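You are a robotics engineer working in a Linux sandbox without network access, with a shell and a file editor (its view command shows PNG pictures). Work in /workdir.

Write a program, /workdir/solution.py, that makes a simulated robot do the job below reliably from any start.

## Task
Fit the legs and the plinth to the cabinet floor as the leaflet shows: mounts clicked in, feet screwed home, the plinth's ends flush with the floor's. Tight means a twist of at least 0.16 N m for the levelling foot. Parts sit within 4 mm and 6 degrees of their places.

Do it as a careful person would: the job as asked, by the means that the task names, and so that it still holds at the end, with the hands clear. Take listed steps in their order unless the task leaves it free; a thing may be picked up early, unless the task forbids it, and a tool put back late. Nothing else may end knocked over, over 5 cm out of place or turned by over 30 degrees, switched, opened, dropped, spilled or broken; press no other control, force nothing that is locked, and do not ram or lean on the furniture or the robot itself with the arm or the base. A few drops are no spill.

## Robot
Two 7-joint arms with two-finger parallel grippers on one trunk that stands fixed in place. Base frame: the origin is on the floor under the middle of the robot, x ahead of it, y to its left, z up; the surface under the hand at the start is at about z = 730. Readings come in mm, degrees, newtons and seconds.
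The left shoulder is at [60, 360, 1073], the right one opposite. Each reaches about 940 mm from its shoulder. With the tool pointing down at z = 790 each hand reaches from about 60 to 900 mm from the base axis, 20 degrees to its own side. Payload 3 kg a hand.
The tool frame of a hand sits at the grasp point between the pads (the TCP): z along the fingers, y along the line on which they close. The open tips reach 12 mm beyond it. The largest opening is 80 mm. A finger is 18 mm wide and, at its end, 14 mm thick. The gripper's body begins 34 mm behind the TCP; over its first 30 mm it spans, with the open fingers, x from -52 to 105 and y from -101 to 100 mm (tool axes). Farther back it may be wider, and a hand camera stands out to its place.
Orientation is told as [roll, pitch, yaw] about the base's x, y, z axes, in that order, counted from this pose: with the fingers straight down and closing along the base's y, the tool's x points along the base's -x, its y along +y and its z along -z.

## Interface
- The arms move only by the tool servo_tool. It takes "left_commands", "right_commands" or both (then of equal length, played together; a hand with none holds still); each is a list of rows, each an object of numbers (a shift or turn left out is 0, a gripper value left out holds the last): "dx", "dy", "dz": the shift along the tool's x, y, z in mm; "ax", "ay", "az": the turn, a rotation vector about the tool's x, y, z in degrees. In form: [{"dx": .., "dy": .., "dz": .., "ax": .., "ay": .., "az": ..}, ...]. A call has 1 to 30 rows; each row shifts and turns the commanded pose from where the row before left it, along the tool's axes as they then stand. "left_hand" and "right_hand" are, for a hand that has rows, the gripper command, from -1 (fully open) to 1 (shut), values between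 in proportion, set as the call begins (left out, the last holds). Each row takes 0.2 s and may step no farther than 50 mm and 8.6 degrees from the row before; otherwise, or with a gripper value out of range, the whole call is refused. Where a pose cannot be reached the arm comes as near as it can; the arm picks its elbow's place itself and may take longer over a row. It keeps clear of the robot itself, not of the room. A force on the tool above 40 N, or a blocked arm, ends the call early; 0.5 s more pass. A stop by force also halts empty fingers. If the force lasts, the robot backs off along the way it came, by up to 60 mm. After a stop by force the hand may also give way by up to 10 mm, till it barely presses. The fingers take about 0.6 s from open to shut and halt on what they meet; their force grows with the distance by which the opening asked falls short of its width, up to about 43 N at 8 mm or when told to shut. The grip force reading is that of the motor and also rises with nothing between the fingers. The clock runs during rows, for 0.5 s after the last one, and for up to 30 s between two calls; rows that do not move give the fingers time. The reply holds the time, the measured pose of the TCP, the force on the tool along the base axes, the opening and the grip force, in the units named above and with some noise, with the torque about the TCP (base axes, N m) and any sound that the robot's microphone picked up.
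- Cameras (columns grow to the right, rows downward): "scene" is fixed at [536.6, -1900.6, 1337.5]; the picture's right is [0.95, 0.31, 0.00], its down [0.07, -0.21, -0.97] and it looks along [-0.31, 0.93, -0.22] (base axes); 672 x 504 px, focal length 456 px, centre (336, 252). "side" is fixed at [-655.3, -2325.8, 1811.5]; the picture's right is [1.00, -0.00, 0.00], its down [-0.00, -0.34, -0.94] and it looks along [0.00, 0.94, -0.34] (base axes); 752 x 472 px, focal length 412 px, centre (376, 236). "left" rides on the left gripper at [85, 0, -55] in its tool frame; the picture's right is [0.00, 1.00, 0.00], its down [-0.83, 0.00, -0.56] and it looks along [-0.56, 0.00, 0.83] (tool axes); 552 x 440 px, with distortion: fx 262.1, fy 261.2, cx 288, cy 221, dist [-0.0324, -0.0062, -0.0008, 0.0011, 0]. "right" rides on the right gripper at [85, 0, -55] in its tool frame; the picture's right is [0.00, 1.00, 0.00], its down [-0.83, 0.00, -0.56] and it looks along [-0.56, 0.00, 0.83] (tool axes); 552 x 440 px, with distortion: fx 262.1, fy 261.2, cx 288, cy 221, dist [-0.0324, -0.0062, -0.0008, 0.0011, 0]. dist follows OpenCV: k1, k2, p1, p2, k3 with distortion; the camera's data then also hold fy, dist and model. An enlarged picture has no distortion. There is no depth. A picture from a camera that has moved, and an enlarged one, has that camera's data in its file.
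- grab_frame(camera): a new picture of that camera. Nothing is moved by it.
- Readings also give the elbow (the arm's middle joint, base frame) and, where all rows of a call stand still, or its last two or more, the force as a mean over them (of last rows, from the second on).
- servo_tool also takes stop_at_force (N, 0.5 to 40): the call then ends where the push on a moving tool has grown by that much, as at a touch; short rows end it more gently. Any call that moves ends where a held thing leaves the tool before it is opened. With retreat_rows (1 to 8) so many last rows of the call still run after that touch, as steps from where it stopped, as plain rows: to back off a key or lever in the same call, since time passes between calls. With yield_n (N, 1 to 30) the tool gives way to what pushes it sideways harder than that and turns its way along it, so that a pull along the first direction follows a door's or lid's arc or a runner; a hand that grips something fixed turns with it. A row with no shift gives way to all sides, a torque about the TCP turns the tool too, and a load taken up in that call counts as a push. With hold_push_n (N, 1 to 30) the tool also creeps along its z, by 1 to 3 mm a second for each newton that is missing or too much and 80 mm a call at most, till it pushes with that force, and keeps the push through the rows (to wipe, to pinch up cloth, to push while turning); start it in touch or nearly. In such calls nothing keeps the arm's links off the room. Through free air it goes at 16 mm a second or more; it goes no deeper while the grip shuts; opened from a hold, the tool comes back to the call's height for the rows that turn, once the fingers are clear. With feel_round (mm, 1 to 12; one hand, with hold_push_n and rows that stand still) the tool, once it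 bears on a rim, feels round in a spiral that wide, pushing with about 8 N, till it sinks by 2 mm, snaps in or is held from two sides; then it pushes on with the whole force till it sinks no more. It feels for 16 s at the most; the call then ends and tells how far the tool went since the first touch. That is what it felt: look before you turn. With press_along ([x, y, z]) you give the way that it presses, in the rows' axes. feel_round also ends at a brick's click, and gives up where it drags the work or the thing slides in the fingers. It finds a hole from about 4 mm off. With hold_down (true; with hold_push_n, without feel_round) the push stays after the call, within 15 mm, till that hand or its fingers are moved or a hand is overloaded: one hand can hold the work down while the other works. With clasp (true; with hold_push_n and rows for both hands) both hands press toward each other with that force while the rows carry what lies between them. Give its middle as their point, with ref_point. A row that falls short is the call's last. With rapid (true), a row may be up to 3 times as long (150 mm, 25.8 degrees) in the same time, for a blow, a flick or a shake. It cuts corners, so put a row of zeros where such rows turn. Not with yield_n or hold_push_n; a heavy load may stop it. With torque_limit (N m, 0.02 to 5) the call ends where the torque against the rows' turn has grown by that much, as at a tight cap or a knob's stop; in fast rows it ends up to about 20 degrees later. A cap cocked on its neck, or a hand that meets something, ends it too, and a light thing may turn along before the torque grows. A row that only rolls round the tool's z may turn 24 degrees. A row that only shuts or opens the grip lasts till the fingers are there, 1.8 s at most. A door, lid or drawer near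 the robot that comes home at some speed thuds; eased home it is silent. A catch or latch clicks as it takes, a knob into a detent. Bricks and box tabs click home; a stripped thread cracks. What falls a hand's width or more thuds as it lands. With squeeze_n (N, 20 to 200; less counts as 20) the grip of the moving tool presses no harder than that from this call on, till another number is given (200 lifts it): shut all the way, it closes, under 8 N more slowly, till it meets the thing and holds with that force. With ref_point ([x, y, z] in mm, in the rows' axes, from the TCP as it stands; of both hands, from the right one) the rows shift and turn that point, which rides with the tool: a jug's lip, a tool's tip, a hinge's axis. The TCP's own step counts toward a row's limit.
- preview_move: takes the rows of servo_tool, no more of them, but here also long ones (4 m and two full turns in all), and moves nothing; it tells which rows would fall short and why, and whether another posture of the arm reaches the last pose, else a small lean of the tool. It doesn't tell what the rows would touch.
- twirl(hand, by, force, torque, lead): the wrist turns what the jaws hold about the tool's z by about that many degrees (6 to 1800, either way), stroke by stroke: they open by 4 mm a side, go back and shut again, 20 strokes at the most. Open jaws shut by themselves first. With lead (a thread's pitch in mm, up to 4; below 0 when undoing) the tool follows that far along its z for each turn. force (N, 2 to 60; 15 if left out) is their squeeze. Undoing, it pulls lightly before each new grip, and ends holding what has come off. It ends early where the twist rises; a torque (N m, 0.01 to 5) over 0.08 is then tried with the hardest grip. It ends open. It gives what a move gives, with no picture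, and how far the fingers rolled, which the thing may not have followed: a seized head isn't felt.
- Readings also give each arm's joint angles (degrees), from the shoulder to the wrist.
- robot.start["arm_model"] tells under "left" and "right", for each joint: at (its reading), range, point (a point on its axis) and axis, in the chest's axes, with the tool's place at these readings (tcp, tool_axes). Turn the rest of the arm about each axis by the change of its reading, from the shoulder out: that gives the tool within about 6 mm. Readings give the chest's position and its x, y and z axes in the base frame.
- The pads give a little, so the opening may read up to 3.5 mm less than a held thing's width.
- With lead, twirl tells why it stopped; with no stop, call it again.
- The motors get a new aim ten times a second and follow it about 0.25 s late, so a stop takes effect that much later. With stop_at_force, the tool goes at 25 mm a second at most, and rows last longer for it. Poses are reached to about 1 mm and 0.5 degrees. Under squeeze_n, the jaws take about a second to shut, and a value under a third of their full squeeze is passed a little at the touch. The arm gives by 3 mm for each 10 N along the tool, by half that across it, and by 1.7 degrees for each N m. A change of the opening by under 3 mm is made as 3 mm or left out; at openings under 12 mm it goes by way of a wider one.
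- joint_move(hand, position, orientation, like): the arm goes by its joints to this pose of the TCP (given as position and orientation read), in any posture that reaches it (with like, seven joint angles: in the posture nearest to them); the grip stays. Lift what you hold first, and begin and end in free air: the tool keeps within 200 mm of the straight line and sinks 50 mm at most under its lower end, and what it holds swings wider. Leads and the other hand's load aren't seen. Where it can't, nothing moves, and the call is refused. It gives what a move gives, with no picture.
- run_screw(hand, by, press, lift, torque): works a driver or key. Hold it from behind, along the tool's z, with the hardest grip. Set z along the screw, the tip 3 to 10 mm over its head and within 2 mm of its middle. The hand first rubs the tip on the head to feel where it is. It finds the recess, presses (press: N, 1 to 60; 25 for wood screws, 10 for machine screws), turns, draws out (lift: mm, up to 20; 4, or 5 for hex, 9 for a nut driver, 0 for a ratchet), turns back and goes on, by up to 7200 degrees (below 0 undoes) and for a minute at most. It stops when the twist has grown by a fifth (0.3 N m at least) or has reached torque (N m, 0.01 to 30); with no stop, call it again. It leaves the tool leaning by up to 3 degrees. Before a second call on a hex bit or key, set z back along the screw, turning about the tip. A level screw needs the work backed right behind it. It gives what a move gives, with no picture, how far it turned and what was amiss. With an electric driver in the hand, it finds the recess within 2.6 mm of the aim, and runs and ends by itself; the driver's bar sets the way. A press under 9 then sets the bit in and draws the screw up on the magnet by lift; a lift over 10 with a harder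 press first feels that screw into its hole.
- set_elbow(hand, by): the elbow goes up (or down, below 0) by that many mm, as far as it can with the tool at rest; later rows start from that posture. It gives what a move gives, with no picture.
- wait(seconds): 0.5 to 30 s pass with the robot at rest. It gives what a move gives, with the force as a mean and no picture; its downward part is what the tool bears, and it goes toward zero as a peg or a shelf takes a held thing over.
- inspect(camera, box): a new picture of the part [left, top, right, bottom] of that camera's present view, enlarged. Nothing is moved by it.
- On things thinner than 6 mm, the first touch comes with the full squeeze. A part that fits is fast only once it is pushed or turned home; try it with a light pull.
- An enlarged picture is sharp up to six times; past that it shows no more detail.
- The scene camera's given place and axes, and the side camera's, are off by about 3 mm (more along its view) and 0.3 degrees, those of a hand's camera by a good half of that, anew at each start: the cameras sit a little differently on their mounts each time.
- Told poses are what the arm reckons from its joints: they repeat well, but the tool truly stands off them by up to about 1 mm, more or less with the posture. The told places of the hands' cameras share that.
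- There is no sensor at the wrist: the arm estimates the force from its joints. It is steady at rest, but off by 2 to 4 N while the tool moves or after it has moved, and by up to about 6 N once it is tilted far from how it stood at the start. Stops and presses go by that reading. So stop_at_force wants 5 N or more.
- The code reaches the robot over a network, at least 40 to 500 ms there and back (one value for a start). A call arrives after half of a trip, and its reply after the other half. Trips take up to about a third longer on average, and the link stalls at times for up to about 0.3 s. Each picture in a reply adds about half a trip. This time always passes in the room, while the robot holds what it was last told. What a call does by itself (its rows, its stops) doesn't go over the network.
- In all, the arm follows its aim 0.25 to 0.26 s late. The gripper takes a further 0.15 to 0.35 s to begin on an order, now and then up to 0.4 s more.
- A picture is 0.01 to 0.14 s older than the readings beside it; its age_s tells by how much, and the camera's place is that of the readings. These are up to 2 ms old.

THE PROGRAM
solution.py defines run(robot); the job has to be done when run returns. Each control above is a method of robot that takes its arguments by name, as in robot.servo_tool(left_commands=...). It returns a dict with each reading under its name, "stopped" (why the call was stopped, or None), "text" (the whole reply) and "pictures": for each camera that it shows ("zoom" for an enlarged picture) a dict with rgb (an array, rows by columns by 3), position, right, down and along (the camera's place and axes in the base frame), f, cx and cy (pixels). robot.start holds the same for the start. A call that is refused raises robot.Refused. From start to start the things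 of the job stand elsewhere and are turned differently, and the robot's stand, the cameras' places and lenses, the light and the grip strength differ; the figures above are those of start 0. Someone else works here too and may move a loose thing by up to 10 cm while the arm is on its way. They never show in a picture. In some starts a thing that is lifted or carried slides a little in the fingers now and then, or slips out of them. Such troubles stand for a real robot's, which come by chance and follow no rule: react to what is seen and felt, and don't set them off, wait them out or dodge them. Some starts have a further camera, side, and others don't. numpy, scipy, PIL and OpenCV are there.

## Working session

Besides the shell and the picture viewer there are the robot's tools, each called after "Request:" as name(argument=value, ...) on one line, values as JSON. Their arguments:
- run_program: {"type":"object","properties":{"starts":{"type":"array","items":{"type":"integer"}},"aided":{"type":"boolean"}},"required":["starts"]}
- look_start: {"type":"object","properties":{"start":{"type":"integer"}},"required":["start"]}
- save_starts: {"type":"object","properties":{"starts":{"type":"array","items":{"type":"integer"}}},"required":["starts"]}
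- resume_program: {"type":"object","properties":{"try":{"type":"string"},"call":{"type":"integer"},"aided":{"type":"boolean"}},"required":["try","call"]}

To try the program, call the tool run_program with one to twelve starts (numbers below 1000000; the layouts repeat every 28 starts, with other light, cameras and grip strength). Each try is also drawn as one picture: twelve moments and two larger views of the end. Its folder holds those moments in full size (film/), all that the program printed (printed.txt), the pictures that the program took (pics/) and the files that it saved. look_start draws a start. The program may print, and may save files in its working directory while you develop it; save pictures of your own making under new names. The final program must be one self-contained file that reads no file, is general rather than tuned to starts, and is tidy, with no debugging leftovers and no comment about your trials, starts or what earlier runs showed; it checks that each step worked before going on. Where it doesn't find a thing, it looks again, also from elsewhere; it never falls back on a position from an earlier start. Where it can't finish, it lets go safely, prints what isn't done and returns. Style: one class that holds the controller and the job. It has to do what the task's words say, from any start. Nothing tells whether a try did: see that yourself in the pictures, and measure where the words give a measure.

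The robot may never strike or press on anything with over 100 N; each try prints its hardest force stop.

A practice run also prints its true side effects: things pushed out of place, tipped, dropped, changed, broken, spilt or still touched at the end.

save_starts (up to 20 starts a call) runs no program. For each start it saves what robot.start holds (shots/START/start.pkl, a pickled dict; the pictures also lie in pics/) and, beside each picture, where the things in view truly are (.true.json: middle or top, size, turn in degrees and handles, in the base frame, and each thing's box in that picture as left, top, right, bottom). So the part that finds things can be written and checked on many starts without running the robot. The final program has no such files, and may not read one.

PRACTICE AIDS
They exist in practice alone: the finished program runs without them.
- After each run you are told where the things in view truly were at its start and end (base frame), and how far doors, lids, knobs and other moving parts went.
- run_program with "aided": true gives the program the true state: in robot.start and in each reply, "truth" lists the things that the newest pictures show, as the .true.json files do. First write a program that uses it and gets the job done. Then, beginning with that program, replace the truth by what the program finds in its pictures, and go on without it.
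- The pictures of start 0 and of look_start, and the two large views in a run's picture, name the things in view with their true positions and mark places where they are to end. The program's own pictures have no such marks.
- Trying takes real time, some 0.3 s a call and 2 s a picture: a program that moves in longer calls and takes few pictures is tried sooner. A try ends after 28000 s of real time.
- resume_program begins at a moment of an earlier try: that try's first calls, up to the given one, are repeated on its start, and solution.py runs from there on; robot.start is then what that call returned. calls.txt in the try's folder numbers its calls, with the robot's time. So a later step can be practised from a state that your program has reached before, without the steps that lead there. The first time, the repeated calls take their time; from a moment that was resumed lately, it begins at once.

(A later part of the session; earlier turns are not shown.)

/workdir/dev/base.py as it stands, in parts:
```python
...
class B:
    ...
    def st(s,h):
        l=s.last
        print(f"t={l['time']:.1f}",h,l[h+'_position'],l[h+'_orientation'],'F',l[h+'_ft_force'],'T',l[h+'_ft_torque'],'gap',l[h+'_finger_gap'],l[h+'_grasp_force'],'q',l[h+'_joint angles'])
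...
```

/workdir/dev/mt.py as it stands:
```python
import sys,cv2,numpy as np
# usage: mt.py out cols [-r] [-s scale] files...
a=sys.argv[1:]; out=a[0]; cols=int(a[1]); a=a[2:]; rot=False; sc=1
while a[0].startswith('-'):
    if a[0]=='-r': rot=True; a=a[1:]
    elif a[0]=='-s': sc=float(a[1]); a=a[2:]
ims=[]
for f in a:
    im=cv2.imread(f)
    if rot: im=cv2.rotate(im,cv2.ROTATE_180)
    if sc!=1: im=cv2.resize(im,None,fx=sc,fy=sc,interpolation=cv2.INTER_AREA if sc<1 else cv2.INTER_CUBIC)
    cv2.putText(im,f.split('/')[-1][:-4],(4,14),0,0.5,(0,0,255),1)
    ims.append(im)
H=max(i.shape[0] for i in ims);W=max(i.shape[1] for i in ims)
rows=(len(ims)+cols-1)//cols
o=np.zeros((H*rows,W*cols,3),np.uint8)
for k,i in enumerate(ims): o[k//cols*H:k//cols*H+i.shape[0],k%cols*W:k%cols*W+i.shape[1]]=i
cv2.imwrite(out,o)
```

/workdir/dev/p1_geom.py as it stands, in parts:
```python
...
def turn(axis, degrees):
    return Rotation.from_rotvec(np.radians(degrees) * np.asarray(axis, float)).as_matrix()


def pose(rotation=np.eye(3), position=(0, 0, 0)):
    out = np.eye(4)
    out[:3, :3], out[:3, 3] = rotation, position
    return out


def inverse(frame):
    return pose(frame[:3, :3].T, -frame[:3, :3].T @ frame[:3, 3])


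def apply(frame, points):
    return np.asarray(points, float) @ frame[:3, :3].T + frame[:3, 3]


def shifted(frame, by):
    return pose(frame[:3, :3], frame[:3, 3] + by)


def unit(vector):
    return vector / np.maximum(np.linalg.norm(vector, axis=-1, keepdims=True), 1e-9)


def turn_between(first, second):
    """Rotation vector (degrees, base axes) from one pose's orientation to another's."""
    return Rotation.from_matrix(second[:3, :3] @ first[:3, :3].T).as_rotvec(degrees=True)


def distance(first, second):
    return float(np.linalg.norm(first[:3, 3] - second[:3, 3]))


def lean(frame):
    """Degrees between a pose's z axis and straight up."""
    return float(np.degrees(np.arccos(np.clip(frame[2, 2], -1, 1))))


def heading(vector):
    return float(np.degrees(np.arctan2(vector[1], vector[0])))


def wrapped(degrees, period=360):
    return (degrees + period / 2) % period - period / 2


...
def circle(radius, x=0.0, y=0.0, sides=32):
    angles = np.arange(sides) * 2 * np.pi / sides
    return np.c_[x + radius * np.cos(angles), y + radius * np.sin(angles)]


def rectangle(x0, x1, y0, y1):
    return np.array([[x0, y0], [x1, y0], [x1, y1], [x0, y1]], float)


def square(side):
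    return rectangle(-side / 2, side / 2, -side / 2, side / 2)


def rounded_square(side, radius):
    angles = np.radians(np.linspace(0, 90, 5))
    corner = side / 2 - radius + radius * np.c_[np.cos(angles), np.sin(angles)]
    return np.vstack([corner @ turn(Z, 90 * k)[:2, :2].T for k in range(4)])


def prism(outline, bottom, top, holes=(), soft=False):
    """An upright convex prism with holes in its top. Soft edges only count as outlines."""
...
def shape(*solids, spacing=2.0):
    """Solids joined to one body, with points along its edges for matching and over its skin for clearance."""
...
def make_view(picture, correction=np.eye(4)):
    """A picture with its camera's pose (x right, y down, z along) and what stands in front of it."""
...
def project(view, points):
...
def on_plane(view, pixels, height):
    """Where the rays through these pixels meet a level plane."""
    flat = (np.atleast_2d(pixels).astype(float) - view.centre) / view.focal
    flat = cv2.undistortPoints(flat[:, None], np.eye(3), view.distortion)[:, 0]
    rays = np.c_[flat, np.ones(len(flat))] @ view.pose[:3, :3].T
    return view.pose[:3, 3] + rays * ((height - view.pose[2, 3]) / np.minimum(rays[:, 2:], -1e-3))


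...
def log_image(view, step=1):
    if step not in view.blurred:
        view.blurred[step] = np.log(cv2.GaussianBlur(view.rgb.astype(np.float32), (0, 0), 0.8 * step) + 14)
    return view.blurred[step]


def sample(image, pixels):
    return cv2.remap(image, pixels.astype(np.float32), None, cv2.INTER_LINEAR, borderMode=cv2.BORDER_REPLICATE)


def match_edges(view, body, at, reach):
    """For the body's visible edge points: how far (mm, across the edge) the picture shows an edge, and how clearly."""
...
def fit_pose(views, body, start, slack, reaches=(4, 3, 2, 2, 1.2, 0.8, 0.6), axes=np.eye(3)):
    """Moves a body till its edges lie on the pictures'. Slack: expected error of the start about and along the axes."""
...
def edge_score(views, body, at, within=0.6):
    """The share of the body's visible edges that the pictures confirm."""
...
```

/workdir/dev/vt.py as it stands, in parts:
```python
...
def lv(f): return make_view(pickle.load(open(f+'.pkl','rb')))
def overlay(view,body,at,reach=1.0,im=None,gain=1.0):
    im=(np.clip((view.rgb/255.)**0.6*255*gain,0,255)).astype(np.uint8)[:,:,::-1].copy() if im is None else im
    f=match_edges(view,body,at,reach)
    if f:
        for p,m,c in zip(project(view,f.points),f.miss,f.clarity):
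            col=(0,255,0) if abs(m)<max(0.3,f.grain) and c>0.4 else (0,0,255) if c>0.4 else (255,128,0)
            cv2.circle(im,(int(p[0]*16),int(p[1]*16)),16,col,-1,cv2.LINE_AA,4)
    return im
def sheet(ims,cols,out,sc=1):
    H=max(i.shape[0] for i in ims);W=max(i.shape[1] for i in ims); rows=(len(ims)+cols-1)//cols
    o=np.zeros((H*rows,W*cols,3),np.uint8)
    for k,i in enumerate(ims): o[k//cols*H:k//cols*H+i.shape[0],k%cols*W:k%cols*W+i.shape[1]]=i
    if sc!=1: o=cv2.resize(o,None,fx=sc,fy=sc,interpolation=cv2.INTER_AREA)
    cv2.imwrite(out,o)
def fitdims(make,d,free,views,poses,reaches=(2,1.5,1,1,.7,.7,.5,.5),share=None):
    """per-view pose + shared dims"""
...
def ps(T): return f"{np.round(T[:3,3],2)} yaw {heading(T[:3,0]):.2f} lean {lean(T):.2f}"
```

View /tmp/m.png

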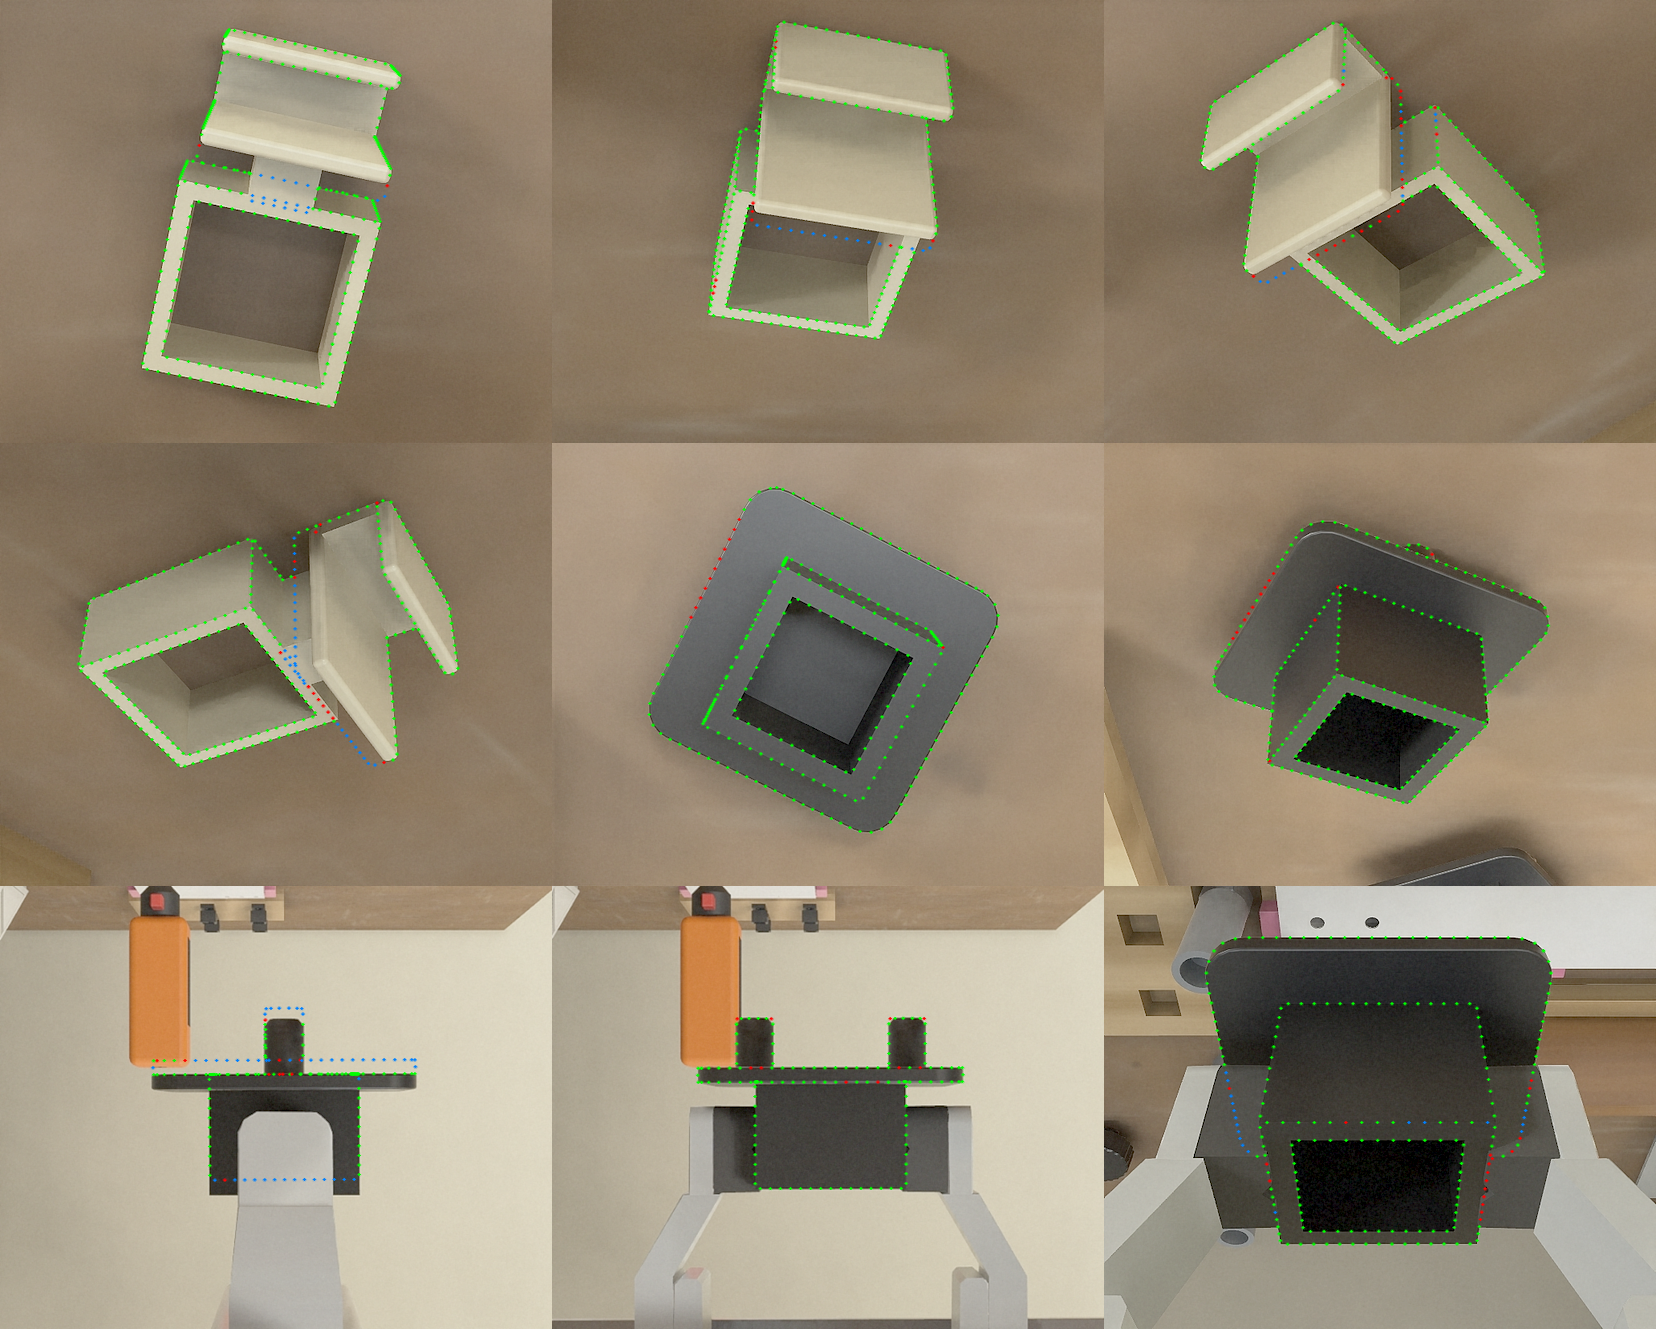

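```bash
cd /workdir; cat > /tmp/t1.py <<'E'
import sys; sys.path.insert(0,'/workdir/dev')
from vt import *
R4='/workdir/runs/004_start0/';R6='/workdir/runs/006_start0/'
ims=[]
def clip(o,i,h,nw,b0,b1,bw,bh,f0,f1,fh,ch):
    return shape(prism(square(o),0,h,[square(i)]),prism(rectangle(o/2-1,b0+1,-nw,nw),0,h-.01,soft=True),prism(rectangle(b0,b1,-bw,bw),0,bh,soft=True),
      prism(rectangle(f0,f1,-bw,bw),0,fh,soft=True),prism(rectangle(b1-1,f0+1,-bw,bw),0,ch,soft=True))
d=dict(o=37.4,i=31,h=18,nw=6,b0=29,b1=31.5,bw=15.8,bh=33.5,f0=43,f1=45.3,fh=17.6,ch=3)
V=[lv(R4+'clip'+k) for k in 'ABCD']
Rz=turn(Z,-102-90); T=pose(Rz,np.array([471,469,730])-Rz@[13.5,0,0])
P=[fit_pose([v],clip(**d),T,[1,1,10,5,5,2]) for v in V]
d,P=fitdims(clip,d,[k for k in d if k!='o'],V,P); print(d); [print(ps(p)) for p in P]
def leg(r,i,s,sh,h):
    return shape(prism(square(s),0,sh,soft=True),prism(circle(r),sh,h,[circle(i)]))
d=dict(r=14.3,i=10,s=21.6,sh=21,h=77.5)
V=[lv(R4+'leg'+k) for k in 'AB']; T=pose(turn(Z,106),[634,-33,730])
P=[fit_pose([v],leg(**d),T,[1,1,10,5,5,2]) for v in V]
for k,yaw in (('leg0',106),('leg90',106),('leghandz',106)):
    V.append(lv(R6+k)); P.append(fit_pose([V[-1]],leg(**d),pose(turn(Z,yaw),[500,-60,922]),[2,2,2,3,3,3],(6,4,3,2,1,1)))
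d,P=fitdims(leg,d,['i','s','sh','r'],V,P); print(d); [print(ps(p)) for p in P]
ims+=[overlay(v,leg(**d),p) for v,p in list(zip(V,P))[1::3]]
v=lv(R4+'footA'); g=log_image(v).mean(2)
ang=np.arange(720)*np.pi/360; rr=np.arange(19,27,0.05)
T=pose(position=[528,-266,743])
def foot(r,h): return shape(prism(circle(r),0,h),prism(circle(9,sides=16),-13,0,soft=True))
T=fit_pose([v],foot(22.9,16),T,[.01,.01,.01,4,4,1]); print(ps(T))
P=np.stack([np.outer(np.cos(ang),rr),np.outer(np.sin(ang),rr),np.full((720,len(rr)),16)],-1)
px=project(v,apply(T,P.reshape(-1,3))).reshape(720,-1,2); pr=sample(g,px); e=rr[np.diff(pr,axis=1).argmax(1)]
F=np.abs(np.fft.rfft(e)); print('teeth',F[10:].argmax()+10,np.percentile(e,[2,50,98]))
# floor
def floor(a,b,hx,hy0,hy1,hr):
    return shape(prism(rectangle(-a,a,-b,b),-17,0,[circle(hr,sx*hx+dx,y,16) for sx in(-1,1) for dx in(-16,16) for y in(hy0,hy1)],soft=True))
v=lv('/workdir/runs/005_start0/sLw')
dark=(v.rgb.max(2)<110).astype(np.uint8); n,l,st,c=cv2.connectedComponentsWithStats(dark)
for k in range(n):
    p=on_plane(v,c[k],756)[0]
    if 8<st[k,4]<60 and abs(p[0]-586)<90 and abs(p[1]-150)<150: print(np.round(p-[586,150,756],1),st[k,4])
sheet(ims,2,'/tmp/m.png')
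E
python3 /tmp/t1.py
```

```text
{'o': 37.4, 'i': 30.96, 'h': 17.95, 'nw': 6.06, 'b0': 29.19, 'b1': 31.56, 'bw': 15.85, 'bh': 33.52, 'f0': 42.94, 'f1': 45.35, 'fh': 17.6, 'ch': 3.13}
[483.99 465.28 730.99] yaw 167.67 lean 0.11
[483.66 465.11 730.72] yaw 167.66 lean 0.12
[482.64 465.82 730.67] yaw 167.74 lean 0.22
[484.74 465.26 731.04] yaw 167.59 lean 0.06
{'r': 14.55, 'i': 10.28, 's': 21.69, 'sh': 20.79, 'h': 77.5}
[633.13 -33.06 729.88] yaw 97.61 lean 0.04
[634.58 -32.91 729.53] yaw 105.53 lean 0.19
[498.51 -61.46 922.56] yaw 104.26 lean 0.10
[498.11 -63.37 922.29] yaw 104.12 lean 0.13
[499.84 -59.88 920.47] yaw 104.01 lean 0.30
[ 527.02 -266.01  744.03] yaw 0.00 lean 0.00
teeth 23 [22.3  23.2  25.25]
[ -40.3 -129.5    0. ] 14
[-40.3 -97.8   0. ] 11
[-40.   94.7   0. ] 15
[-40.  126.6   0. ] 12
[  55.  -130.2    0. ] 10
[ 55.3 -97.8   0. ] 13
[54.8 94.2  0. ] 14
[ 55.2 126.3   0. ] 11
```

View /tmp/m.png

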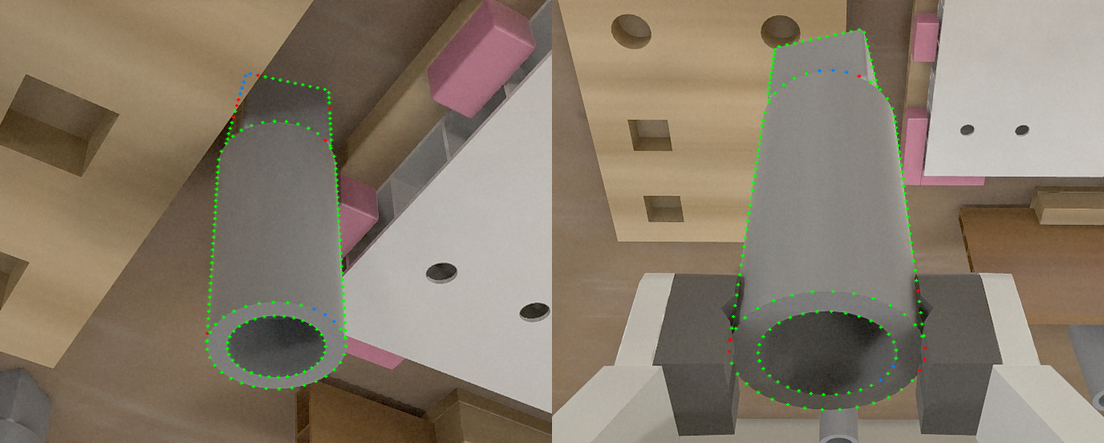

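```bash
cd /workdir
cat > dev/p2_models.py <<'E'


# ---------------------------------------------------------------- the things and the hand

TABLE = 730.0
FLOOR_TOP = TABLE + 26
SEATS = [(-40, -112), (-40, 112), (55, -112), (55, 112)]
PLATE, LEG_LENGTH, CHANNEL = 3.0, 77.5, 37.2

SHAPES = {
    "mount": shape(prism(rounded_square(51.9, 5.7), 0.1, 2.9, soft=True), prism(square(30.15), 3, 24, [square(22.7)]),
                   *(prism(circle(3.9, x, sides=12), -10.6, 0, soft=True) for x in (-16, 16))),
    "clip": shape(prism(square(37.4), 0, 18, [square(31)]), prism(rectangle(18, 30, -6, 6), 0, 17.95, soft=True),
                  prism(rectangle(29.2, 31.6, -15.85, 15.85), 0, 33.6, soft=True),
                  prism(rectangle(42.9, 45.4, -15.85, 15.85), 0, 17.6, soft=True),
                  prism(rectangle(31, 43.5, -15.8, 15.8), 0, 3.1, soft=True)),
    "leg": shape(prism(square(21.7), 0, 20.8, soft=True), prism(circle(14.55), 20.8, LEG_LENGTH, [circle(10.28)])),
    "foot": shape(prism(circle(22.9, sides=48), 0, 15.7), prism(circle(8.8, sides=16), -13, 0, soft=True)),
    "floor": shape(prism(rectangle(-90, 90, -150, 150), -8, 0,
                         [circle(4.25, x, y + dy, 24) for x, y in SEATS for dy in (-16, 16)], soft=True), spacing=4),
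    "plinth": shape(prism(rectangle(-5, 5, -150, 150), 0, 85), spacing=4),
}

DOWN = np.diag([-1.0, 1.0, -1.0])
CAMERA = pose(np.c_[Y, [-0.8269, 0, -0.5624], [-0.5624, 0, 0.8269]], [85, 0, -55])
HANDS = ("left", "right")
SIDE = {"left": 1, "right": -1}


def finger_boxes(gap):
    """The fingers in the tool's frame, as rows of x0, x1, y0, y1, z0, z1."""
    half = gap / 2
    boxes = np.array([[-9, 9, half, half + 14, -6, 12], [-10, 10, half + 7, half + 21, -16, -6],
                      [-11, 11, half + 11, half + 27, -34, -16]])
    return np.vstack([boxes, boxes[:, [0, 1, 3, 2, 4, 5]] * [1, 1, -1, -1, 1, 1]])


PALM_BOXES = np.array([[-19, 19, -103, 103, -70, -34], [-30, 30, -103, 103, -112, -70], [-54, -19, -18, 18, -84, -45],
                       [72, 110, -15, 15, -85, -47], [19, 80, -8, 8, -100, -70]], float)


def box_body(boxes):
    return Record(solids=[prism(rectangle(*box[:4]), *box[4:]) for box in boxes])


def tool_pose(position, yaw=0.0, tilt=(0, 0, 0)):
    """The tool pointing down, turned by yaw and then leant by a level rotation vector."""
    return pose(Rotation.from_rotvec(tilt, degrees=True).as_matrix() @ turn(Z, yaw) @ DOWN, position)


def yaw_and_tilt(tool):
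    axis = np.cross(-Z, tool[:3, 2])
    tilt = unit(axis) * np.degrees(np.arctan2(np.linalg.norm(axis), -tool[2, 2]))
    return heading(Rotation.from_rotvec(-tilt, degrees=True).apply(-tool[:3, 0])), tilt


def viewpoint(target, away, slope, bearing, facing_back=False):
    """The tool pose whose camera looks at a point from that far, down that slope and along that bearing."""
    pitch = 55.8 - slope if not facing_back else 124.2 - slope
    tool = tool_pose((0, 0, 0), bearing + 180 * facing_back, -pitch * turn(Z, bearing) @ Y)
    camera = tool @ CAMERA
    return shifted(tool, target - away * camera[:3, 2] - camera[:3, 3])
E
cat > dev/p3_ctrl.py <<'E'


class Fitter:
    """Drives the two arms and does the job."""

    def __init__(self, robot):
        self.robot = robot
        self.reading = robot.start
        chest = np.array(robot.start["chest position"], float)
        self.shoulder = {hand: chest + robot.start["arm_model"][hand]["point"][0] for hand in HANDS}
        self.wide = {hand: make_view(robot.start["pictures"][hand]) for hand in HANDS}

    # ------------------------------------------------------------ arms

    def command(self, name, **arguments):
        self.reading = getattr(self.robot, name)(**arguments)
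        return self.reading

    def tool(self, hand):
        angles = Rotation.from_euler("xyz", self.reading[hand + "_orientation"], degrees=True)
        return pose(angles.as_matrix() @ DOWN, self.reading[hand + "_position"])

    def gap(self, hand):
        return self.reading[hand + "_finger_gap"]

    def force(self, hand):
        return np.array(self.reading[hand + "_ft_force"], float)

    def wrist_yaw(self, hand, tool):
        """The tool's yaw, counted the way round that the wrist can turn, and the angle left to the wrist's stops."""
        middle = heading(tool[:3, 3] - self.shoulder[hand]) - 45 * SIDE[hand]
        off = wrapped(yaw_and_tilt(tool)[0] - middle)
        return middle + off, 164 - abs(off)

    def path(self, hand, start, goal, step):
        (yaw0, _), (yaw1, _) = self.wrist_yaw(hand, start), self.wrist_yaw(hand, goal)
        tilt0, tilt1 = yaw_and_tilt(start)[1], yaw_and_tilt(goal)[1]
        if abs(wrapped(yaw1 - yaw0)) < 20:
            yaw1 = yaw0 + wrapped(yaw1 - yaw0)
        count = int(max(distance(start, goal) / step, np.hypot(yaw1 - yaw0, np.linalg.norm(tilt1 - tilt0)) / 7.5)) + 1
        return [tool_pose(start[:3, 3] + share * (goal - start)[:3, 3], yaw0 + share * (yaw1 - yaw0),
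                          tilt0 + share * (tilt1 - tilt0)) for share in np.arange(1, count + 1) / count]

    def rows(self, hand, goals, step):
        poses = [self.tool(hand)]
        for goal in goals:
            poses += self.path(hand, poses[-1], goal, step)
        steps = [inverse(before) @ after for before, after in zip(poses, poses[1:])]
        return [dict(zip(("dx", "dy", "dz", "ax", "ay", "az"), np.r_[move[:3, 3], turn_between(np.eye(4), move)].tolist()))
                for move in steps]

    def servo(self, hand, rows, opening=None, **options):
        if opening is not None:
            options[hand + "_hand"] = float(np.clip(1 - opening / 40, -1, 1))
        return self.command("servo_tool", **{hand + "_commands": rows}, **options)["stopped"]

    def move(self, hand, *goals, step=45.0, **options):
        """Goes through the poses in straight lines; returns why it stopped, if it did."""
        rows = self.rows(hand, goals, step)
        for first in range(0, len(rows), 30):
            stopped = self.servo(hand, rows[first:first + 30], **options)
            if stopped:
                return stopped
        return None

    def settle(self, hand, goal, within=0.2, tries=4):
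        for _ in range(tries):
            tool = self.tool(hand)
            if distance(tool, goal) < within and np.linalg.norm(turn_between(tool, goal)) < within:
                break
            self.move(hand, goal, step=10)

    def set_fingers(self, hand, opening, **options):
        self.servo(hand, [{}] * 5, opening, **options)

    # ------------------------------------------------------------ cameras

    def look(self, hand, target=None, span=None):
        """A picture by a hand's camera: the whole, or enlarged to that span round a target."""
        tool = self.tool(hand)
        if target is None:
            view = make_view(self.robot.grab_frame(camera=hand)["pictures"][hand])
        else:
            wide = self.wide[hand]
            wide.pose = tool @ CAMERA
            depth = max(apply(inverse(wide.pose), target)[2], 40)
            size = np.clip(span * wide.focal[1] / depth / wide.size[1], 1 / 6, 1) * wide.size
            corner = np.clip(project(wide, target)[0] - size / 2, 0, wide.size - size)
            box = [int(round(value)) for value in (*corner, *(corner + size))]
            view = make_view(self.robot.inspect(camera=hand, box=box)["pictures"]["zoom"])
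        view.blockers = [(box_body(np.vstack([finger_boxes(self.gap(hand)), PALM_BOXES[:1]])), tool)]
        return view
E
cat > dev/x_common.py <<'E'

import pickle,time
NAMES={'mount':'leg mount','clip':'plinth clip','leg':'cabinet leg','foot':'levelling foot','plinth':'plinth board','floor':'cabinet floor'}
def ps(T): return f"{np.round(T[:3,3],2)} yaw {heading(T[:3,0]):.2f} lean {lean(T):.2f}"
class X0(Fitter):
    k=0
    def st(s,h,tag=''):
        l=s.reading
        extra=[x for x in l['text'].split('\n') if not x.startswith(('left_','right_','chest','time','left joints','right joints'))]
        print(f"{tag} t={l['time']:.1f}",l[h+'_position'],l[h+'_orientation'],'F',l[h+'_ft_force'],'T',l[h+'_ft_torque'],'gap',l[h+'_finger_gap'],extra or '')
    def keep(s,v,name,*fits):
        im=(((v.rgb/255.)**0.6*255)).astype(np.uint8)[:,:,::-1].copy()
        for body,at in fits:
            f=match_edges(v,body,at,1.0)
            if f:
                for p,m,c in zip(project(v,f.points),f.miss,f.clarity):
                    col=(0,255,0) if abs(m)<max(0.3,f.grain) and c>0.4 else (0,0,255) if c>0.4 else (255,128,0)
                    cv2.circle(im,(int(p[0]*16),int(p[1]*16)),16,col,-1,cv2.LINE_AA,4)
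        cv2.imwrite(name+'.png',im)
    def true_pose(s,h,kind,near):
        T=[t for t in s.robot.grab_frame(camera=h)['truth'] if t['name']==NAMES[kind]]
        t=min(T,key=lambda t:np.hypot(t['centre'][0]-near[0],t['centre'][1]-near[1]))
        R=turn(Z,t['yaw']-90*(kind=='clip')+90*(kind=='plinth'))
        return pose(R,np.array(t['centre'])-R@SHAPES[kind].middle)
    def xpick(s,h,kind,near,yaw,z,width):
        """yaw: tool yaw relative to part x; z: TCP height in part frame"""
        s.move(h,shifted(s.tool(h),[0,0,max(0,920-s.tool(h)[2,3])]),tool_pose([near[0],near[1],920],0),opening=80)
        P=s.true_pose(h,kind,near)
        G=tool_pose([0,0,z],yaw); s.move(h,shifted(P@G,[0,0,90]))
        P=s.true_pose(h,kind,P[:3,3]); s.move(h,shifted(P@G,[0,0,70]))
        v=s.look(h,apply(P,SHAPES[kind].middle),100); P2=fit_pose([v],SHAPES[kind],P,[.3,.3,3 if kind!='foot' else .01,3,3,1]); print('seen',ps(P2),'true',ps(P),edge_score([v],SHAPES[kind],P2))
        P=P2
        s.move(h,P@G,step=20,opening=width+16); s.settle(h,P@G,0.5); s.set_fingers(h,0); s.st(h,'grip')
        s.move(h,shifted(P@G,[0,0,170]),step=30)
        return inverse(G)
    def inhand(s,h,kind,H,name):
        T=s.tool(h); v=s.look(h,apply(T@H,SHAPES[kind].middle),85)
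        P=fit_pose([v],SHAPES[kind],T@H,[1,3,3 if kind!='foot' else .01,3,2,3],axes=T[:3,:3],reaches=(8,6,4,3,2,2,1.2,.8,.6))
        s.keep(v,name,(SHAPES[kind],P)); H2=inverse(T)@P
        print('inhand',np.round(H2[:3,3],2),np.round(turn_between(H,H2),2),edge_score([v],SHAPES[kind],P))
        return H2
E
cat > dev/build.sh <<'E'
#!/bin/sh
# build.sh [experiment file]
cd /workdir
if [ -n "$1" ]; then cat dev/p[0-8]_*.py dev/x_common.py "$1" > solution.py; else cat dev/p[0-9]_*.py > solution.py; fi
python3 -m py_compile solution.py && rm -rf __pycache__
E
chmod +x dev/build.sh
cat > dev/e2.py <<'E'
def run(robot):
    s=X0(robot); h='left'
    s.move('right',tool_pose([380,-480,1050]))
    FL=pose(position=[586,150,756])
    for n,(near,seat) in enumerate((([403,183],0),([399,384],1))):
        H=s.xpick(h,'mount',near,90 if n else -90,18,30)
        S=FL@pose(turn(Z,-90 if n else 90),[*SEATS[seat],0])
        s.move(h,shifted(S@inverse(H),[0,0,150]),shifted(S@inverse(H),[15,0,55]))
        H=s.inhand(h,'mount',H,f'h{n}')
        v=s.look(h,S[:3,3],80); v.blockers.append((SHAPES['mount'],s.tool(h)@H))
        F2=fit_pose([v],SHAPES['floor'],FL,[.05,.05,.3,3,3,3]); s.keep(v,f'f{n}',(SHAPES['floor'],F2)); print('floor',ps(F2),edge_score([v],SHAPES['floor'],F2))
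        S=F2@inverse(FL)@S; print('seat',ps(S))
        goal=S@inverse(H); print('goal',np.round(goal[:3,3],2))
        s.move(h,shifted(goal,[0,0,14]),step=20); s.st(h,'above')
        for i in range(3): s.move(h,shifted(goal,[0,0,14])); s.st(h,'settle')
        s.command('wait',seconds=0.5); s.st(h,'wait')
        for i in range(14):
            s.servo(h,[{'dz':1.5},{},{}]); s.st(h,'down')
            if s.force(h)[2]>28: break
        v=s.look(h,S[:3,3],90); s.keep(v,f'in{n}')
        s.move(h,shifted(s.tool(h),[0,0,1]),step=2); s.st(h,'up')
        s.move(h,shifted(s.tool(h),[0,0,1]),step=2); s.st(h,'up')
        s.move(h,shifted(s.tool(h),[0,0,1]),step=2); s.st(h,'up')
        s.set_fingers(h,50); s.st(h,'open')
        s.move(h,shifted(s.tool(h),[0,0,80]))
        v=s.look(h,S[:3,3],90); P=fit_pose([v],SHAPES['mount'],S,[3,3,3,3,3,3]); s.keep(v,f'done{n}',(SHAPES['mount'],P)); print('placed',ps(P))
E
dev/build.sh dev/e2.py
```

```text
(no output)
```

Request:
run_program(starts=[0], aided=true)

```text
start 0: the program ran to its end; ended at 93 s after 85 calls; force stops 0; side effects: none; picture: runs/007_start0/film.png
truly, at the start (base frame, mm): cabinet leg middle [787.0, -51.0, 769.0], turned -41.0 degrees; cabinet leg middle [831.0, 137.0, 769.0], turned 18.0 degrees; cabinet leg middle [634.0, -33.0, 769.0], turned 106.0 degrees; cabinet leg middle [891.0, -49.0, 769.0], turned -10.0 degrees; plinth clip middle [471.0, 469.0, 747.0], turned -102.0 degrees; plinth clip middle [392.0, 269.0, 747.0], turned 45.0 degrees; plinth board middle [727.0, 181.0, 778.0], turned -90.0 degrees; leg mount middle [576.0, 581.0, 747.0], turned -27.0 degrees; levelling foot middle [876.0, -164.0, 744.0], turned 160.0 degrees; leg mount middle [403.0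, 183.0, 747.0], turned 175.0 degrees; levelling foot middle [357.0, -242.0, 744.0], turned 48.0 degrees; leg mount middle [399.0, 384.0, 747.0], turned -74.0 degrees; levelling foot middle [528.0, -266.0, 744.0], turned -128.0 degrees; leg mount middle [688.0, 608.0, 747.0], turned 121.0 degrees; levelling foot middle [419.0, -105.0, 744.0], turned 150.0 degrees; leg board middle [611.0, -125.0, 740.0], turned -90.0 degrees
truly, at the end (base frame, mm): cabinet leg middle [787.0, -51.0, 769.0], turned -41.0 degrees; cabinet leg middle [831.0, 137.0, 769.0], turned 18.0 degrees; cabinet leg middle [634.0, -33.0, 769.0], turned 106.0 degrees; cabinet leg middle [891.0, -49.0, 769.0], turned -10.0 degrees; plinth clip middle [471.0, 469.0, 747.0], turned -102.0 degrees; plinth clip middle [392.0, 269.0, 747.0], turned 45.0 degrees; plinth board middle [727.0, 181.0, 778.0], turned -90.0 degrees; leg mount middle [576.0, 581.0, 747.0], turned -27.0 degrees; levelling foot middle [876.0, -164.0, 744.0], turned 160.0 degrees; leg mount middle [324.0, 214.0, 747.0], turned -177.0 degrees; levelling foot middle [357.0, -242.0, 744.0], turned 48.0 degrees; leg mount middle [546.0, 262.0, 764.0], turned -90.0 degrees; levelling foot middle [528.0, -266.0, 744.0], turned -128.0 degrees; leg mount middle [688.0, 608.0, 747.0], turned 121.0 degrees; levelling foot middle [419.0, -105.0, 744.0], turned 150.0 degrees; cabinet floor middle [586.0, 150.0, 747.0], turned -90.0 degrees
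00
goal [546.54 262.19 774.  ]
above t=66.8 [546.5, 262.6, 788.0] [-0.3, 0.1, 0.2] F [-1.0, 1.2, -0.6] T [-0.18, -0.11, -0.02] gap 30.0 
settle t=67.6 [546.5, 262.6, 787.8] [-0.1, 0.1, 0.0] F [-2.0, 0.6, -1.9] T [-0.1, -0.18, -0.2] gap 30.0 
settle t=68.4 [546.9, 261.6, 787.9] [-0.3, 0.6, 0.1] F [-1.5, 0.5, -1.0] T [-0.01, 0.11, -0.14] gap 30.0 
settle t=69.2 [546.5, 262.4, 787.9] [-0.1, 0.1, -0.5] F [-1.9, -1.8, 0.0] T [-0.1, -0.14, -0.13] gap 30.0 
wait t=70.2 [546.5, 262.4, 788.0] [-0.1, 0.1, -0.5] F [-2.1, -1.7, 0.4] T [-0.1, -0.16, -0.12] gap 30.0 
down t=71.4 [546.5, 262.3, 787.1] [-0.1, 0.1, -0.4] F [-2.4, -1.7, 0.6] T [0.0, -0.25, -0.02] gap 30.0 
down t=72.6 [546.4, 262.1, 785.0] [-0.1, 0.1, -0.5] F [-1.4, -1.1, -0.2] T [-0.11, -0.05, 0.04] gap 30.0 
down t=73.8 [546.2, 262.2, 783.9] [-0.1, 0.1, -0.4] F [-2.4, -1.0, 0.3] T [-0.12, -0.1, -0.08] gap 30.0 
down t=75.0 [546.4, 262.3, 782.5] [-0.1, 0.1, -0.4] F [-2.3, -1.6, -0.5] T [0.06, -0.18, -0.27] gap 30.0 
down t=76.2 [546.4, 262.2, 781.0] [-0.1, 0.1, -0.4] F [-2.0, -1.6, -1.3] T [0.18, 0.03, -0.1] gap 30.0 
down t=77.5 [546.5, 262.1, 779.4] [-0.1, 0.1, -0.4] F [-2.2, -1.5, -1.4] T [0.12, -0.17, 0.03] gap 30.0 
down t=78.7 [546.3, 262.0, 777.9] [-0.1, 0.1, -0.4] F [-2.2, -0.9, -1.9] T [0.06, -0.35, -0.19] gap 30.0 
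down t=79.8 [546.5, 261.9, 776.8] [-0.1, 0.1, -0.4] F [-1.7, -0.5, -1.5] T [0.08, -0.32, -0.09] gap 30.0 
down t=81.0 [546.5, 262.0, 775.3] [-0.1, 0.1, -0.4] F [-1.3, -0.2, -1.1] T [-0.02, 0.07, -0.03] gap 30.0 
down t=82.4 [546.6, 261.9, 774.8] [-0.1, 0.1, -0.4] F [-0.8, 1.3, 0.8] T [-0.23, -0.15, -0.05] gap 30.0 
down t=83.6 [546.9, 262.1, 774.6] [-0.2, 0.1, -0.5] F [-1.9, 0.2, 6.0] T [-0.22, -0.12, -0.03] gap 30.0 
down t=84.8 [546.9, 261.9, 774.6] [-0.1, 0.0, -0.4] F [-1.5, 2.0, 8.2] T [-0.2, -0.12, -0.05] gap 30.0 
down t=86.1 [547.0, 261.9, 774.5] [-0.2, 0.1, -0.4] F [-4.5, 0.3, 13.5] T [-0.22, -0.06, 0.0] gap 30.0 
down t=87.3 [547.0, 261.9, 774.5] [-0.2, 0.0, -0.4] F [-3.0, 1.0, 15.5] T [-0.19, -0.06, -0.02] gap 30.0 
up t=88.2 [547.0, 261.9, 774.5] [-0.2, 0.0, -0.4] F [-2.3, 0.9, 13.4] T [-0.19, -0.09, -0.03] gap 30.0 
up t=89.0 [547.0, 262.0, 774.5] [-0.2, -0.1, -0.4] F [-1.5, 0.6, 10.9] T [-0.19, -0.12, -0.04] gap 30.0 
up t=89.8 [546.9, 262.1, 774.6] [-0.2, -0.1, -0.5] F [-0.9, 0.6, 8.5] T [-0.2, -0.15, -0.05] gap 30.0 
open t=92.2 [546.8, 262.1, 774.7] [-0.1, 0.1, -0.4] F [-0.9, 0.9, -0.7] T [-0.28, -0.05, -0.2] gap 50.0 
placed [546.   261.24 757.06] yaw -90.47 lean 0.11
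```

```bash
cd /workdir; R=runs/007_start0; grep -vE "^(down|up)" $R/printed.txt | cut -c1-200 | head -24; grep -E "^down" $R/printed.txt | head -14 | tail -3; head -12 $R/calls.txt; python3 dev/mt.py /tmp/m.png 4 -r -s 0.7 $R/{h1,f1,in1,done1}.png
```

```text
seen [404.23 183.44 740.83] yaw 174.84 lean 0.09 true [403.  183.  740.3] yaw 175.00 lean 0.00 0.8712756689724984
grip t=15.4 [404.5, 182.9, 758.4] [0.2, -0.2, 84.9] F [-1.1, 0.1, -1.2] T [0.02, -0.07, -0.23] gap 0.0 
inhand [-0.61 -0.24 18.27] [0.31 1.34 0.37] 0.2306668031321604
floor [585.82 148.9  756.19] yaw -0.11 lean 0.00 0.9940426951800777
seat [545.61  36.97 756.19] yaw 89.89 lean 0.00
goal [544.57  37.11 774.44]
above t=22.7 [545.0, 37.4, 788.6] [0.3, -1.1, 0.2] F [-0.2, 0.4, -2.1] T [-0.21, 0.07, -0.07] gap 0.0 
settle t=23.5 [544.8, 37.5, 788.6] [0.4, -1.6, 0.2] F [0.2, 0.7, -1.7] T [-0.11, 0.12, -0.13] gap 0.0 
settle t=24.3 [544.5, 36.1, 788.6] [0.3, -1.1, 0.2] F [-1.2, 0.8, -2.0] T [-0.08, -0.04, -0.05] gap 0.0 
settle t=25.1 [544.1, 37.5, 788.8] [0.4, -1.6, 0.2] F [-1.0, -0.1, -1.5] T [-0.13, -0.31, 0.13] gap 0.0 
wait t=26.2 [544.1, 37.2, 788.8] [0.4, -1.6, 0.2] F [-0.9, 0.0, -1.6] T [-0.12, -0.31, 0.14] gap 0.0 
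open t=47.9 [544.2, 37.5, 770.5] [0.4, -1.6, 0.2] F [0.3, -1.1, -1.0] T [0.0, -0.03, -0.02] gap 50.0 
placed [544.77  37.32 756.15] yaw 89.66 lean 0.72
seen [399.73 382.74 740.59] yaw -74.58 lean 0.06 true [399.  384.  740.3] yaw -74.00 lean 0.00 0.9078704476158207
grip t=61.0 [400.3, 383.0, 758.6] [-0.3, 0.3, 15.1] F [-0.9, 0.2, -1.1] T [0.08, -0.01, -0.08] gap 30.0 
inhand [ 0.61 -0.51 17.75] [-0.18 -0.28  0.04] 0.9131513452091576
floor [585.74 149.59 756.25] yaw -0.05 lean 0.00 0.9948978918353222
seat [545.85 261.62 756.25] yaw -90.05 lean 0.00
goal [546.54 262.19 774.  ]
above t=66.8 [546.5, 262.6, 788.0] [-0.3, 0.1, 0.2] F [-1.0, 1.2, -0.6] T [-0.18, -0.11, -0.02] gap 30.0 
settle t=67.6 [546.5, 262.6, 787.8] [-0.1, 0.1, 0.0] F [-2.0, 0.6, -1.9] T [-0.1, -0.18, -0.2] gap 30.0 
settle t=68.4 [546.9, 261.6, 787.9] [-0.3, 0.6, 0.1] F [-1.5, 0.5, -1.0] T [-0.01, 0.11, -0.14] gap 30.0 
settle t=69.2 [546.5, 262.4, 787.9] [-0.1, 0.1, -0.5] F [-1.9, -1.8, 0.0] T [-0.1, -0.14, -0.13] gap 30.0 
wait t=70.2 [546.5, 262.4, 788.0] [-0.1, 0.1, -0.5] F [-2.1, -1.7, 0.4] T [-0.1, -0.16, -0.12] gap 30.0 
down t=40.6 [544.5, 37.0, 770.8] [0.4, -1.6, 0.2] F [0.1, -1.1, 0.3] T [0.06, 0.04, -0.18] gap 0.0 
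down t=41.9 [544.4, 36.9, 768.4] [0.4, -1.6, 0.2] F [-0.5, -0.1, 0.2] T [-0.21, 0.08, -0.08] gap 0.0 
down t=43.1 [544.3, 37.2, 768.3] [0.3, -1.6, 0.2] F [-0.4, -1.7, 2.3] T [-0.27, 0.09, -0.04] gap 0.0 
1 2.0 s servo_tool
2 4.4 s servo_tool
3 4.5 s grab_frame
4 7.5 s servo_tool
5 7.6 s grab_frame
6 8.6 s servo_tool
7 8.8 s inspect
8 10.2 s servo_tool
9 11.1 s servo_tool
10 11.8 s servo_tool
11 12.7 s servo_tool
12 13.4 s servo_tool
```

View /tmp/m.png

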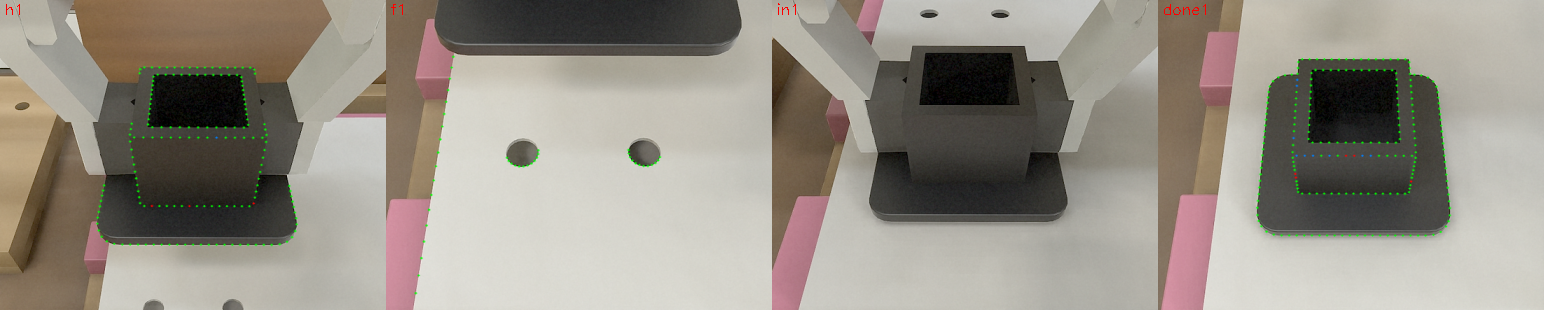

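```bash
cd /workdir
python3 - <<'E'
p='/workdir/dev/p3_ctrl.py'; s=open(p).read()
s=s.replace('''for hand in HANDS}

    # ------------------------------------------------------------ arms
''','''for hand in HANDS}
        self.aim = {hand: self.tool(hand) for hand in HANDS}

    # ------------------------------------------------------------ arms
''')
s=s.replace("poses = [self.tool(hand)]\n","poses = [self.aim[hand]]\n")
a=s.index("    def servo("); b=s.index("    def move(")
s=s[:a]+'''    def servo(self, hand, rows, opening=None, **options):
        """Plays rows and keeps track of the pose that the arm aims at, which rows count from."""
        if opening is not None:
            options[hand + "_hand"] = float(np.clip(1 - opening / 40, -1, 1))
        stopped = self.command("servo_tool", **{hand + "_commands": rows}, **options)["stopped"]
        aim, tool = self.aim[hand], self.tool(hand)
        for row in rows:
            step = [row.get(key, 0.0) for key in ROW_KEYS]
            aim = aim @ pose(Rotation.from_rotvec(step[3:], degrees=True).as_matrix(), step[:3])
        off = turn_between(aim, tool)
        trust = 1.0 if stopped or distance(aim, tool) > 1.2 or np.linalg.norm(off) > 1.0 else 0.3
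        self.aim[hand] = pose(Rotation.from_rotvec(trust * off, degrees=True).as_matrix() @ aim[:3, :3],
                              aim[:3, 3] + trust * (tool - aim)[:3, 3])
        return stopped

'''+s[b:]
s=s.replace('zip(("dx", "dy", "dz", "ax", "ay", "az"), ','zip(ROW_KEYS, ')
a=s.index("    def settle("); b=s.index("    def set_fingers(")
s=s[:a]+s[b:]
open(p,'w').write(s)
p='/workdir/dev/p2_models.py'; s=open(p).read()
s=s.replace('SIDE = {','ROW_KEYS = ("dx", "dy", "dz", "ax", "ay", "az")\nSIDE = {')
open(p,'w').write(s)
p='/workdir/dev/x_common.py'; s=open(p).read()
s=s.replace(" s.settle(h,P@G,0.5);","").replace("        return inverse(G)\n","        if s.gap(h)<5: return s.xpick(h,kind,near,yaw,z,width)\n        return inverse(G)\n")
s=s.replace("print('seen',ps(P2),'true',ps(P),edge_score([v],SHAPES[kind],P2))","print('seen',np.round(P2[:3,3]-P[:3,3],1),round(edge_score([v],SHAPES[kind],P2),2))")
open(p,'w').write(s)
E
cat > dev/e2.py <<'E'
def xplace(s,h,kind,H,S,ref,refpose,name,depth,push):
    s.move(h,shifted(S@inverse(H),[0,0,130]))
    H=s.inhand(h,kind,H,name+'h')
    if kind=='leg' and 0: pass
    g=S@inverse(H); s.move(h,shifted(g,[0,0,depth+35]-30*g[:3,0]))
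    v=s.look(h,apply(refpose,[0,0,{'floor':0,'mount':12,'leg':70}[ref]]) if ref!='floor' else S[:3,3],80); v.blockers.append((SHAPES[kind],s.tool(h)@H))
    F2=fit_pose([v],SHAPES[ref],refpose,[.05,.05,.3,3,3,3] if ref=='floor' else [.3,.3,1,3,3,3]); s.keep(v,name+'t',(SHAPES[ref],F2)); print(ref,ps(F2),edge_score([v],SHAPES[ref],F2))
    S=F2@inverse(refpose)@S
    goal=S@inverse(H); print('goal',np.round(goal[:3,3],2))
    s.move(h,shifted(goal,[0,0,depth+15]),shifted(goal,[0,0,depth+3]),step=12); s.st(h,'above')
    s.move(h,shifted(goal,[0,0,-2]),step=2,stop_at_force=8); s.st(h,'touch')
    for f in push:
        s.servo(h,[{}]*8,hold_push_n=f); s.st(h,f'push{f}')
    return S,goal
def leave(s,h,kind,S,name,w):
    s.set_fingers(h,w); s.st(h,'open')
    s.move(h,shifted(s.tool(h),[0,0,80]))
    v=s.look(h,apply(S,SHAPES[kind].middle),100); P=fit_pose([v],SHAPES[kind],S,[3,3,3,3,3,3]); s.keep(v,name+'d',(SHAPES[kind],P)); print('placed',ps(P))
    s.move(h,shifted(s.tool(h),[0,0,80]))
def run(robot):
    s=X0(robot); h='left'
    s.move('right',tool_pose([380,-480,1050]))
    FL=pose(position=[586,150,756]); M={}
    for n,(near,seat) in enumerate((([403,183],0),([399,384],1))):
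        H=s.xpick(h,'mount',near,90 if n else -90,18,30)
        S=FL@pose(turn(Z,-90 if n else 90),[*SEATS[seat],0])
        M[n],g=xplace(s,h,'mount',H,S,'floor',FL,f'm{n}',11,(15,22,30) if n else (30,))
        leave(s,h,'mount',M[n],f'm{n}',46)
    for n,near in enumerate(([392,269],[471,469])):
        H=s.xpick(h,'clip',near,180,14,37)
        S=pose(turn(Z,180),M[n][:3,3]+[0,0,3])
        S,g=xplace(s,h,'clip',H,S,'mount',M[n],f'c{n}',21,(10,20,30) if n else (10,))
        leave(s,h,'clip',S,f'c{n}',52)
    s.move(h,tool_pose([380,480,1050])); h='right'
    H=s.xpick(h,'leg',[634,-33],-90,68,29)
    S=pose(turn(Z,90),M[0][:3,3]+[0,0,3])
    L,g=xplace(s,h,'leg',H,S,'mount',M[0],'l0',21,(10,20,30))
    leave(s,h,'leg',L,'l0',46)
    H=s.xpick(h,'foot',[419,-105],-150,10,47)
    S=pose(turn(Z,150),L[:3,3]+[0,0,77.5])
    S,g=xplace(s,h,'foot',H,S,'leg',L,'f0',13,(6,))
    for i in range(3):
        s.command('twirl',hand=h,by=720,force=20,torque=0.25,lead=3); s.st(h,'twirl'); print(s.reading['stopped'])
    s.aim[h]=s.tool(h)
    leave(s,h,'foot',S,'f0',62)
E
dev/build.sh dev/e2.py
```

```text
(no output)
```

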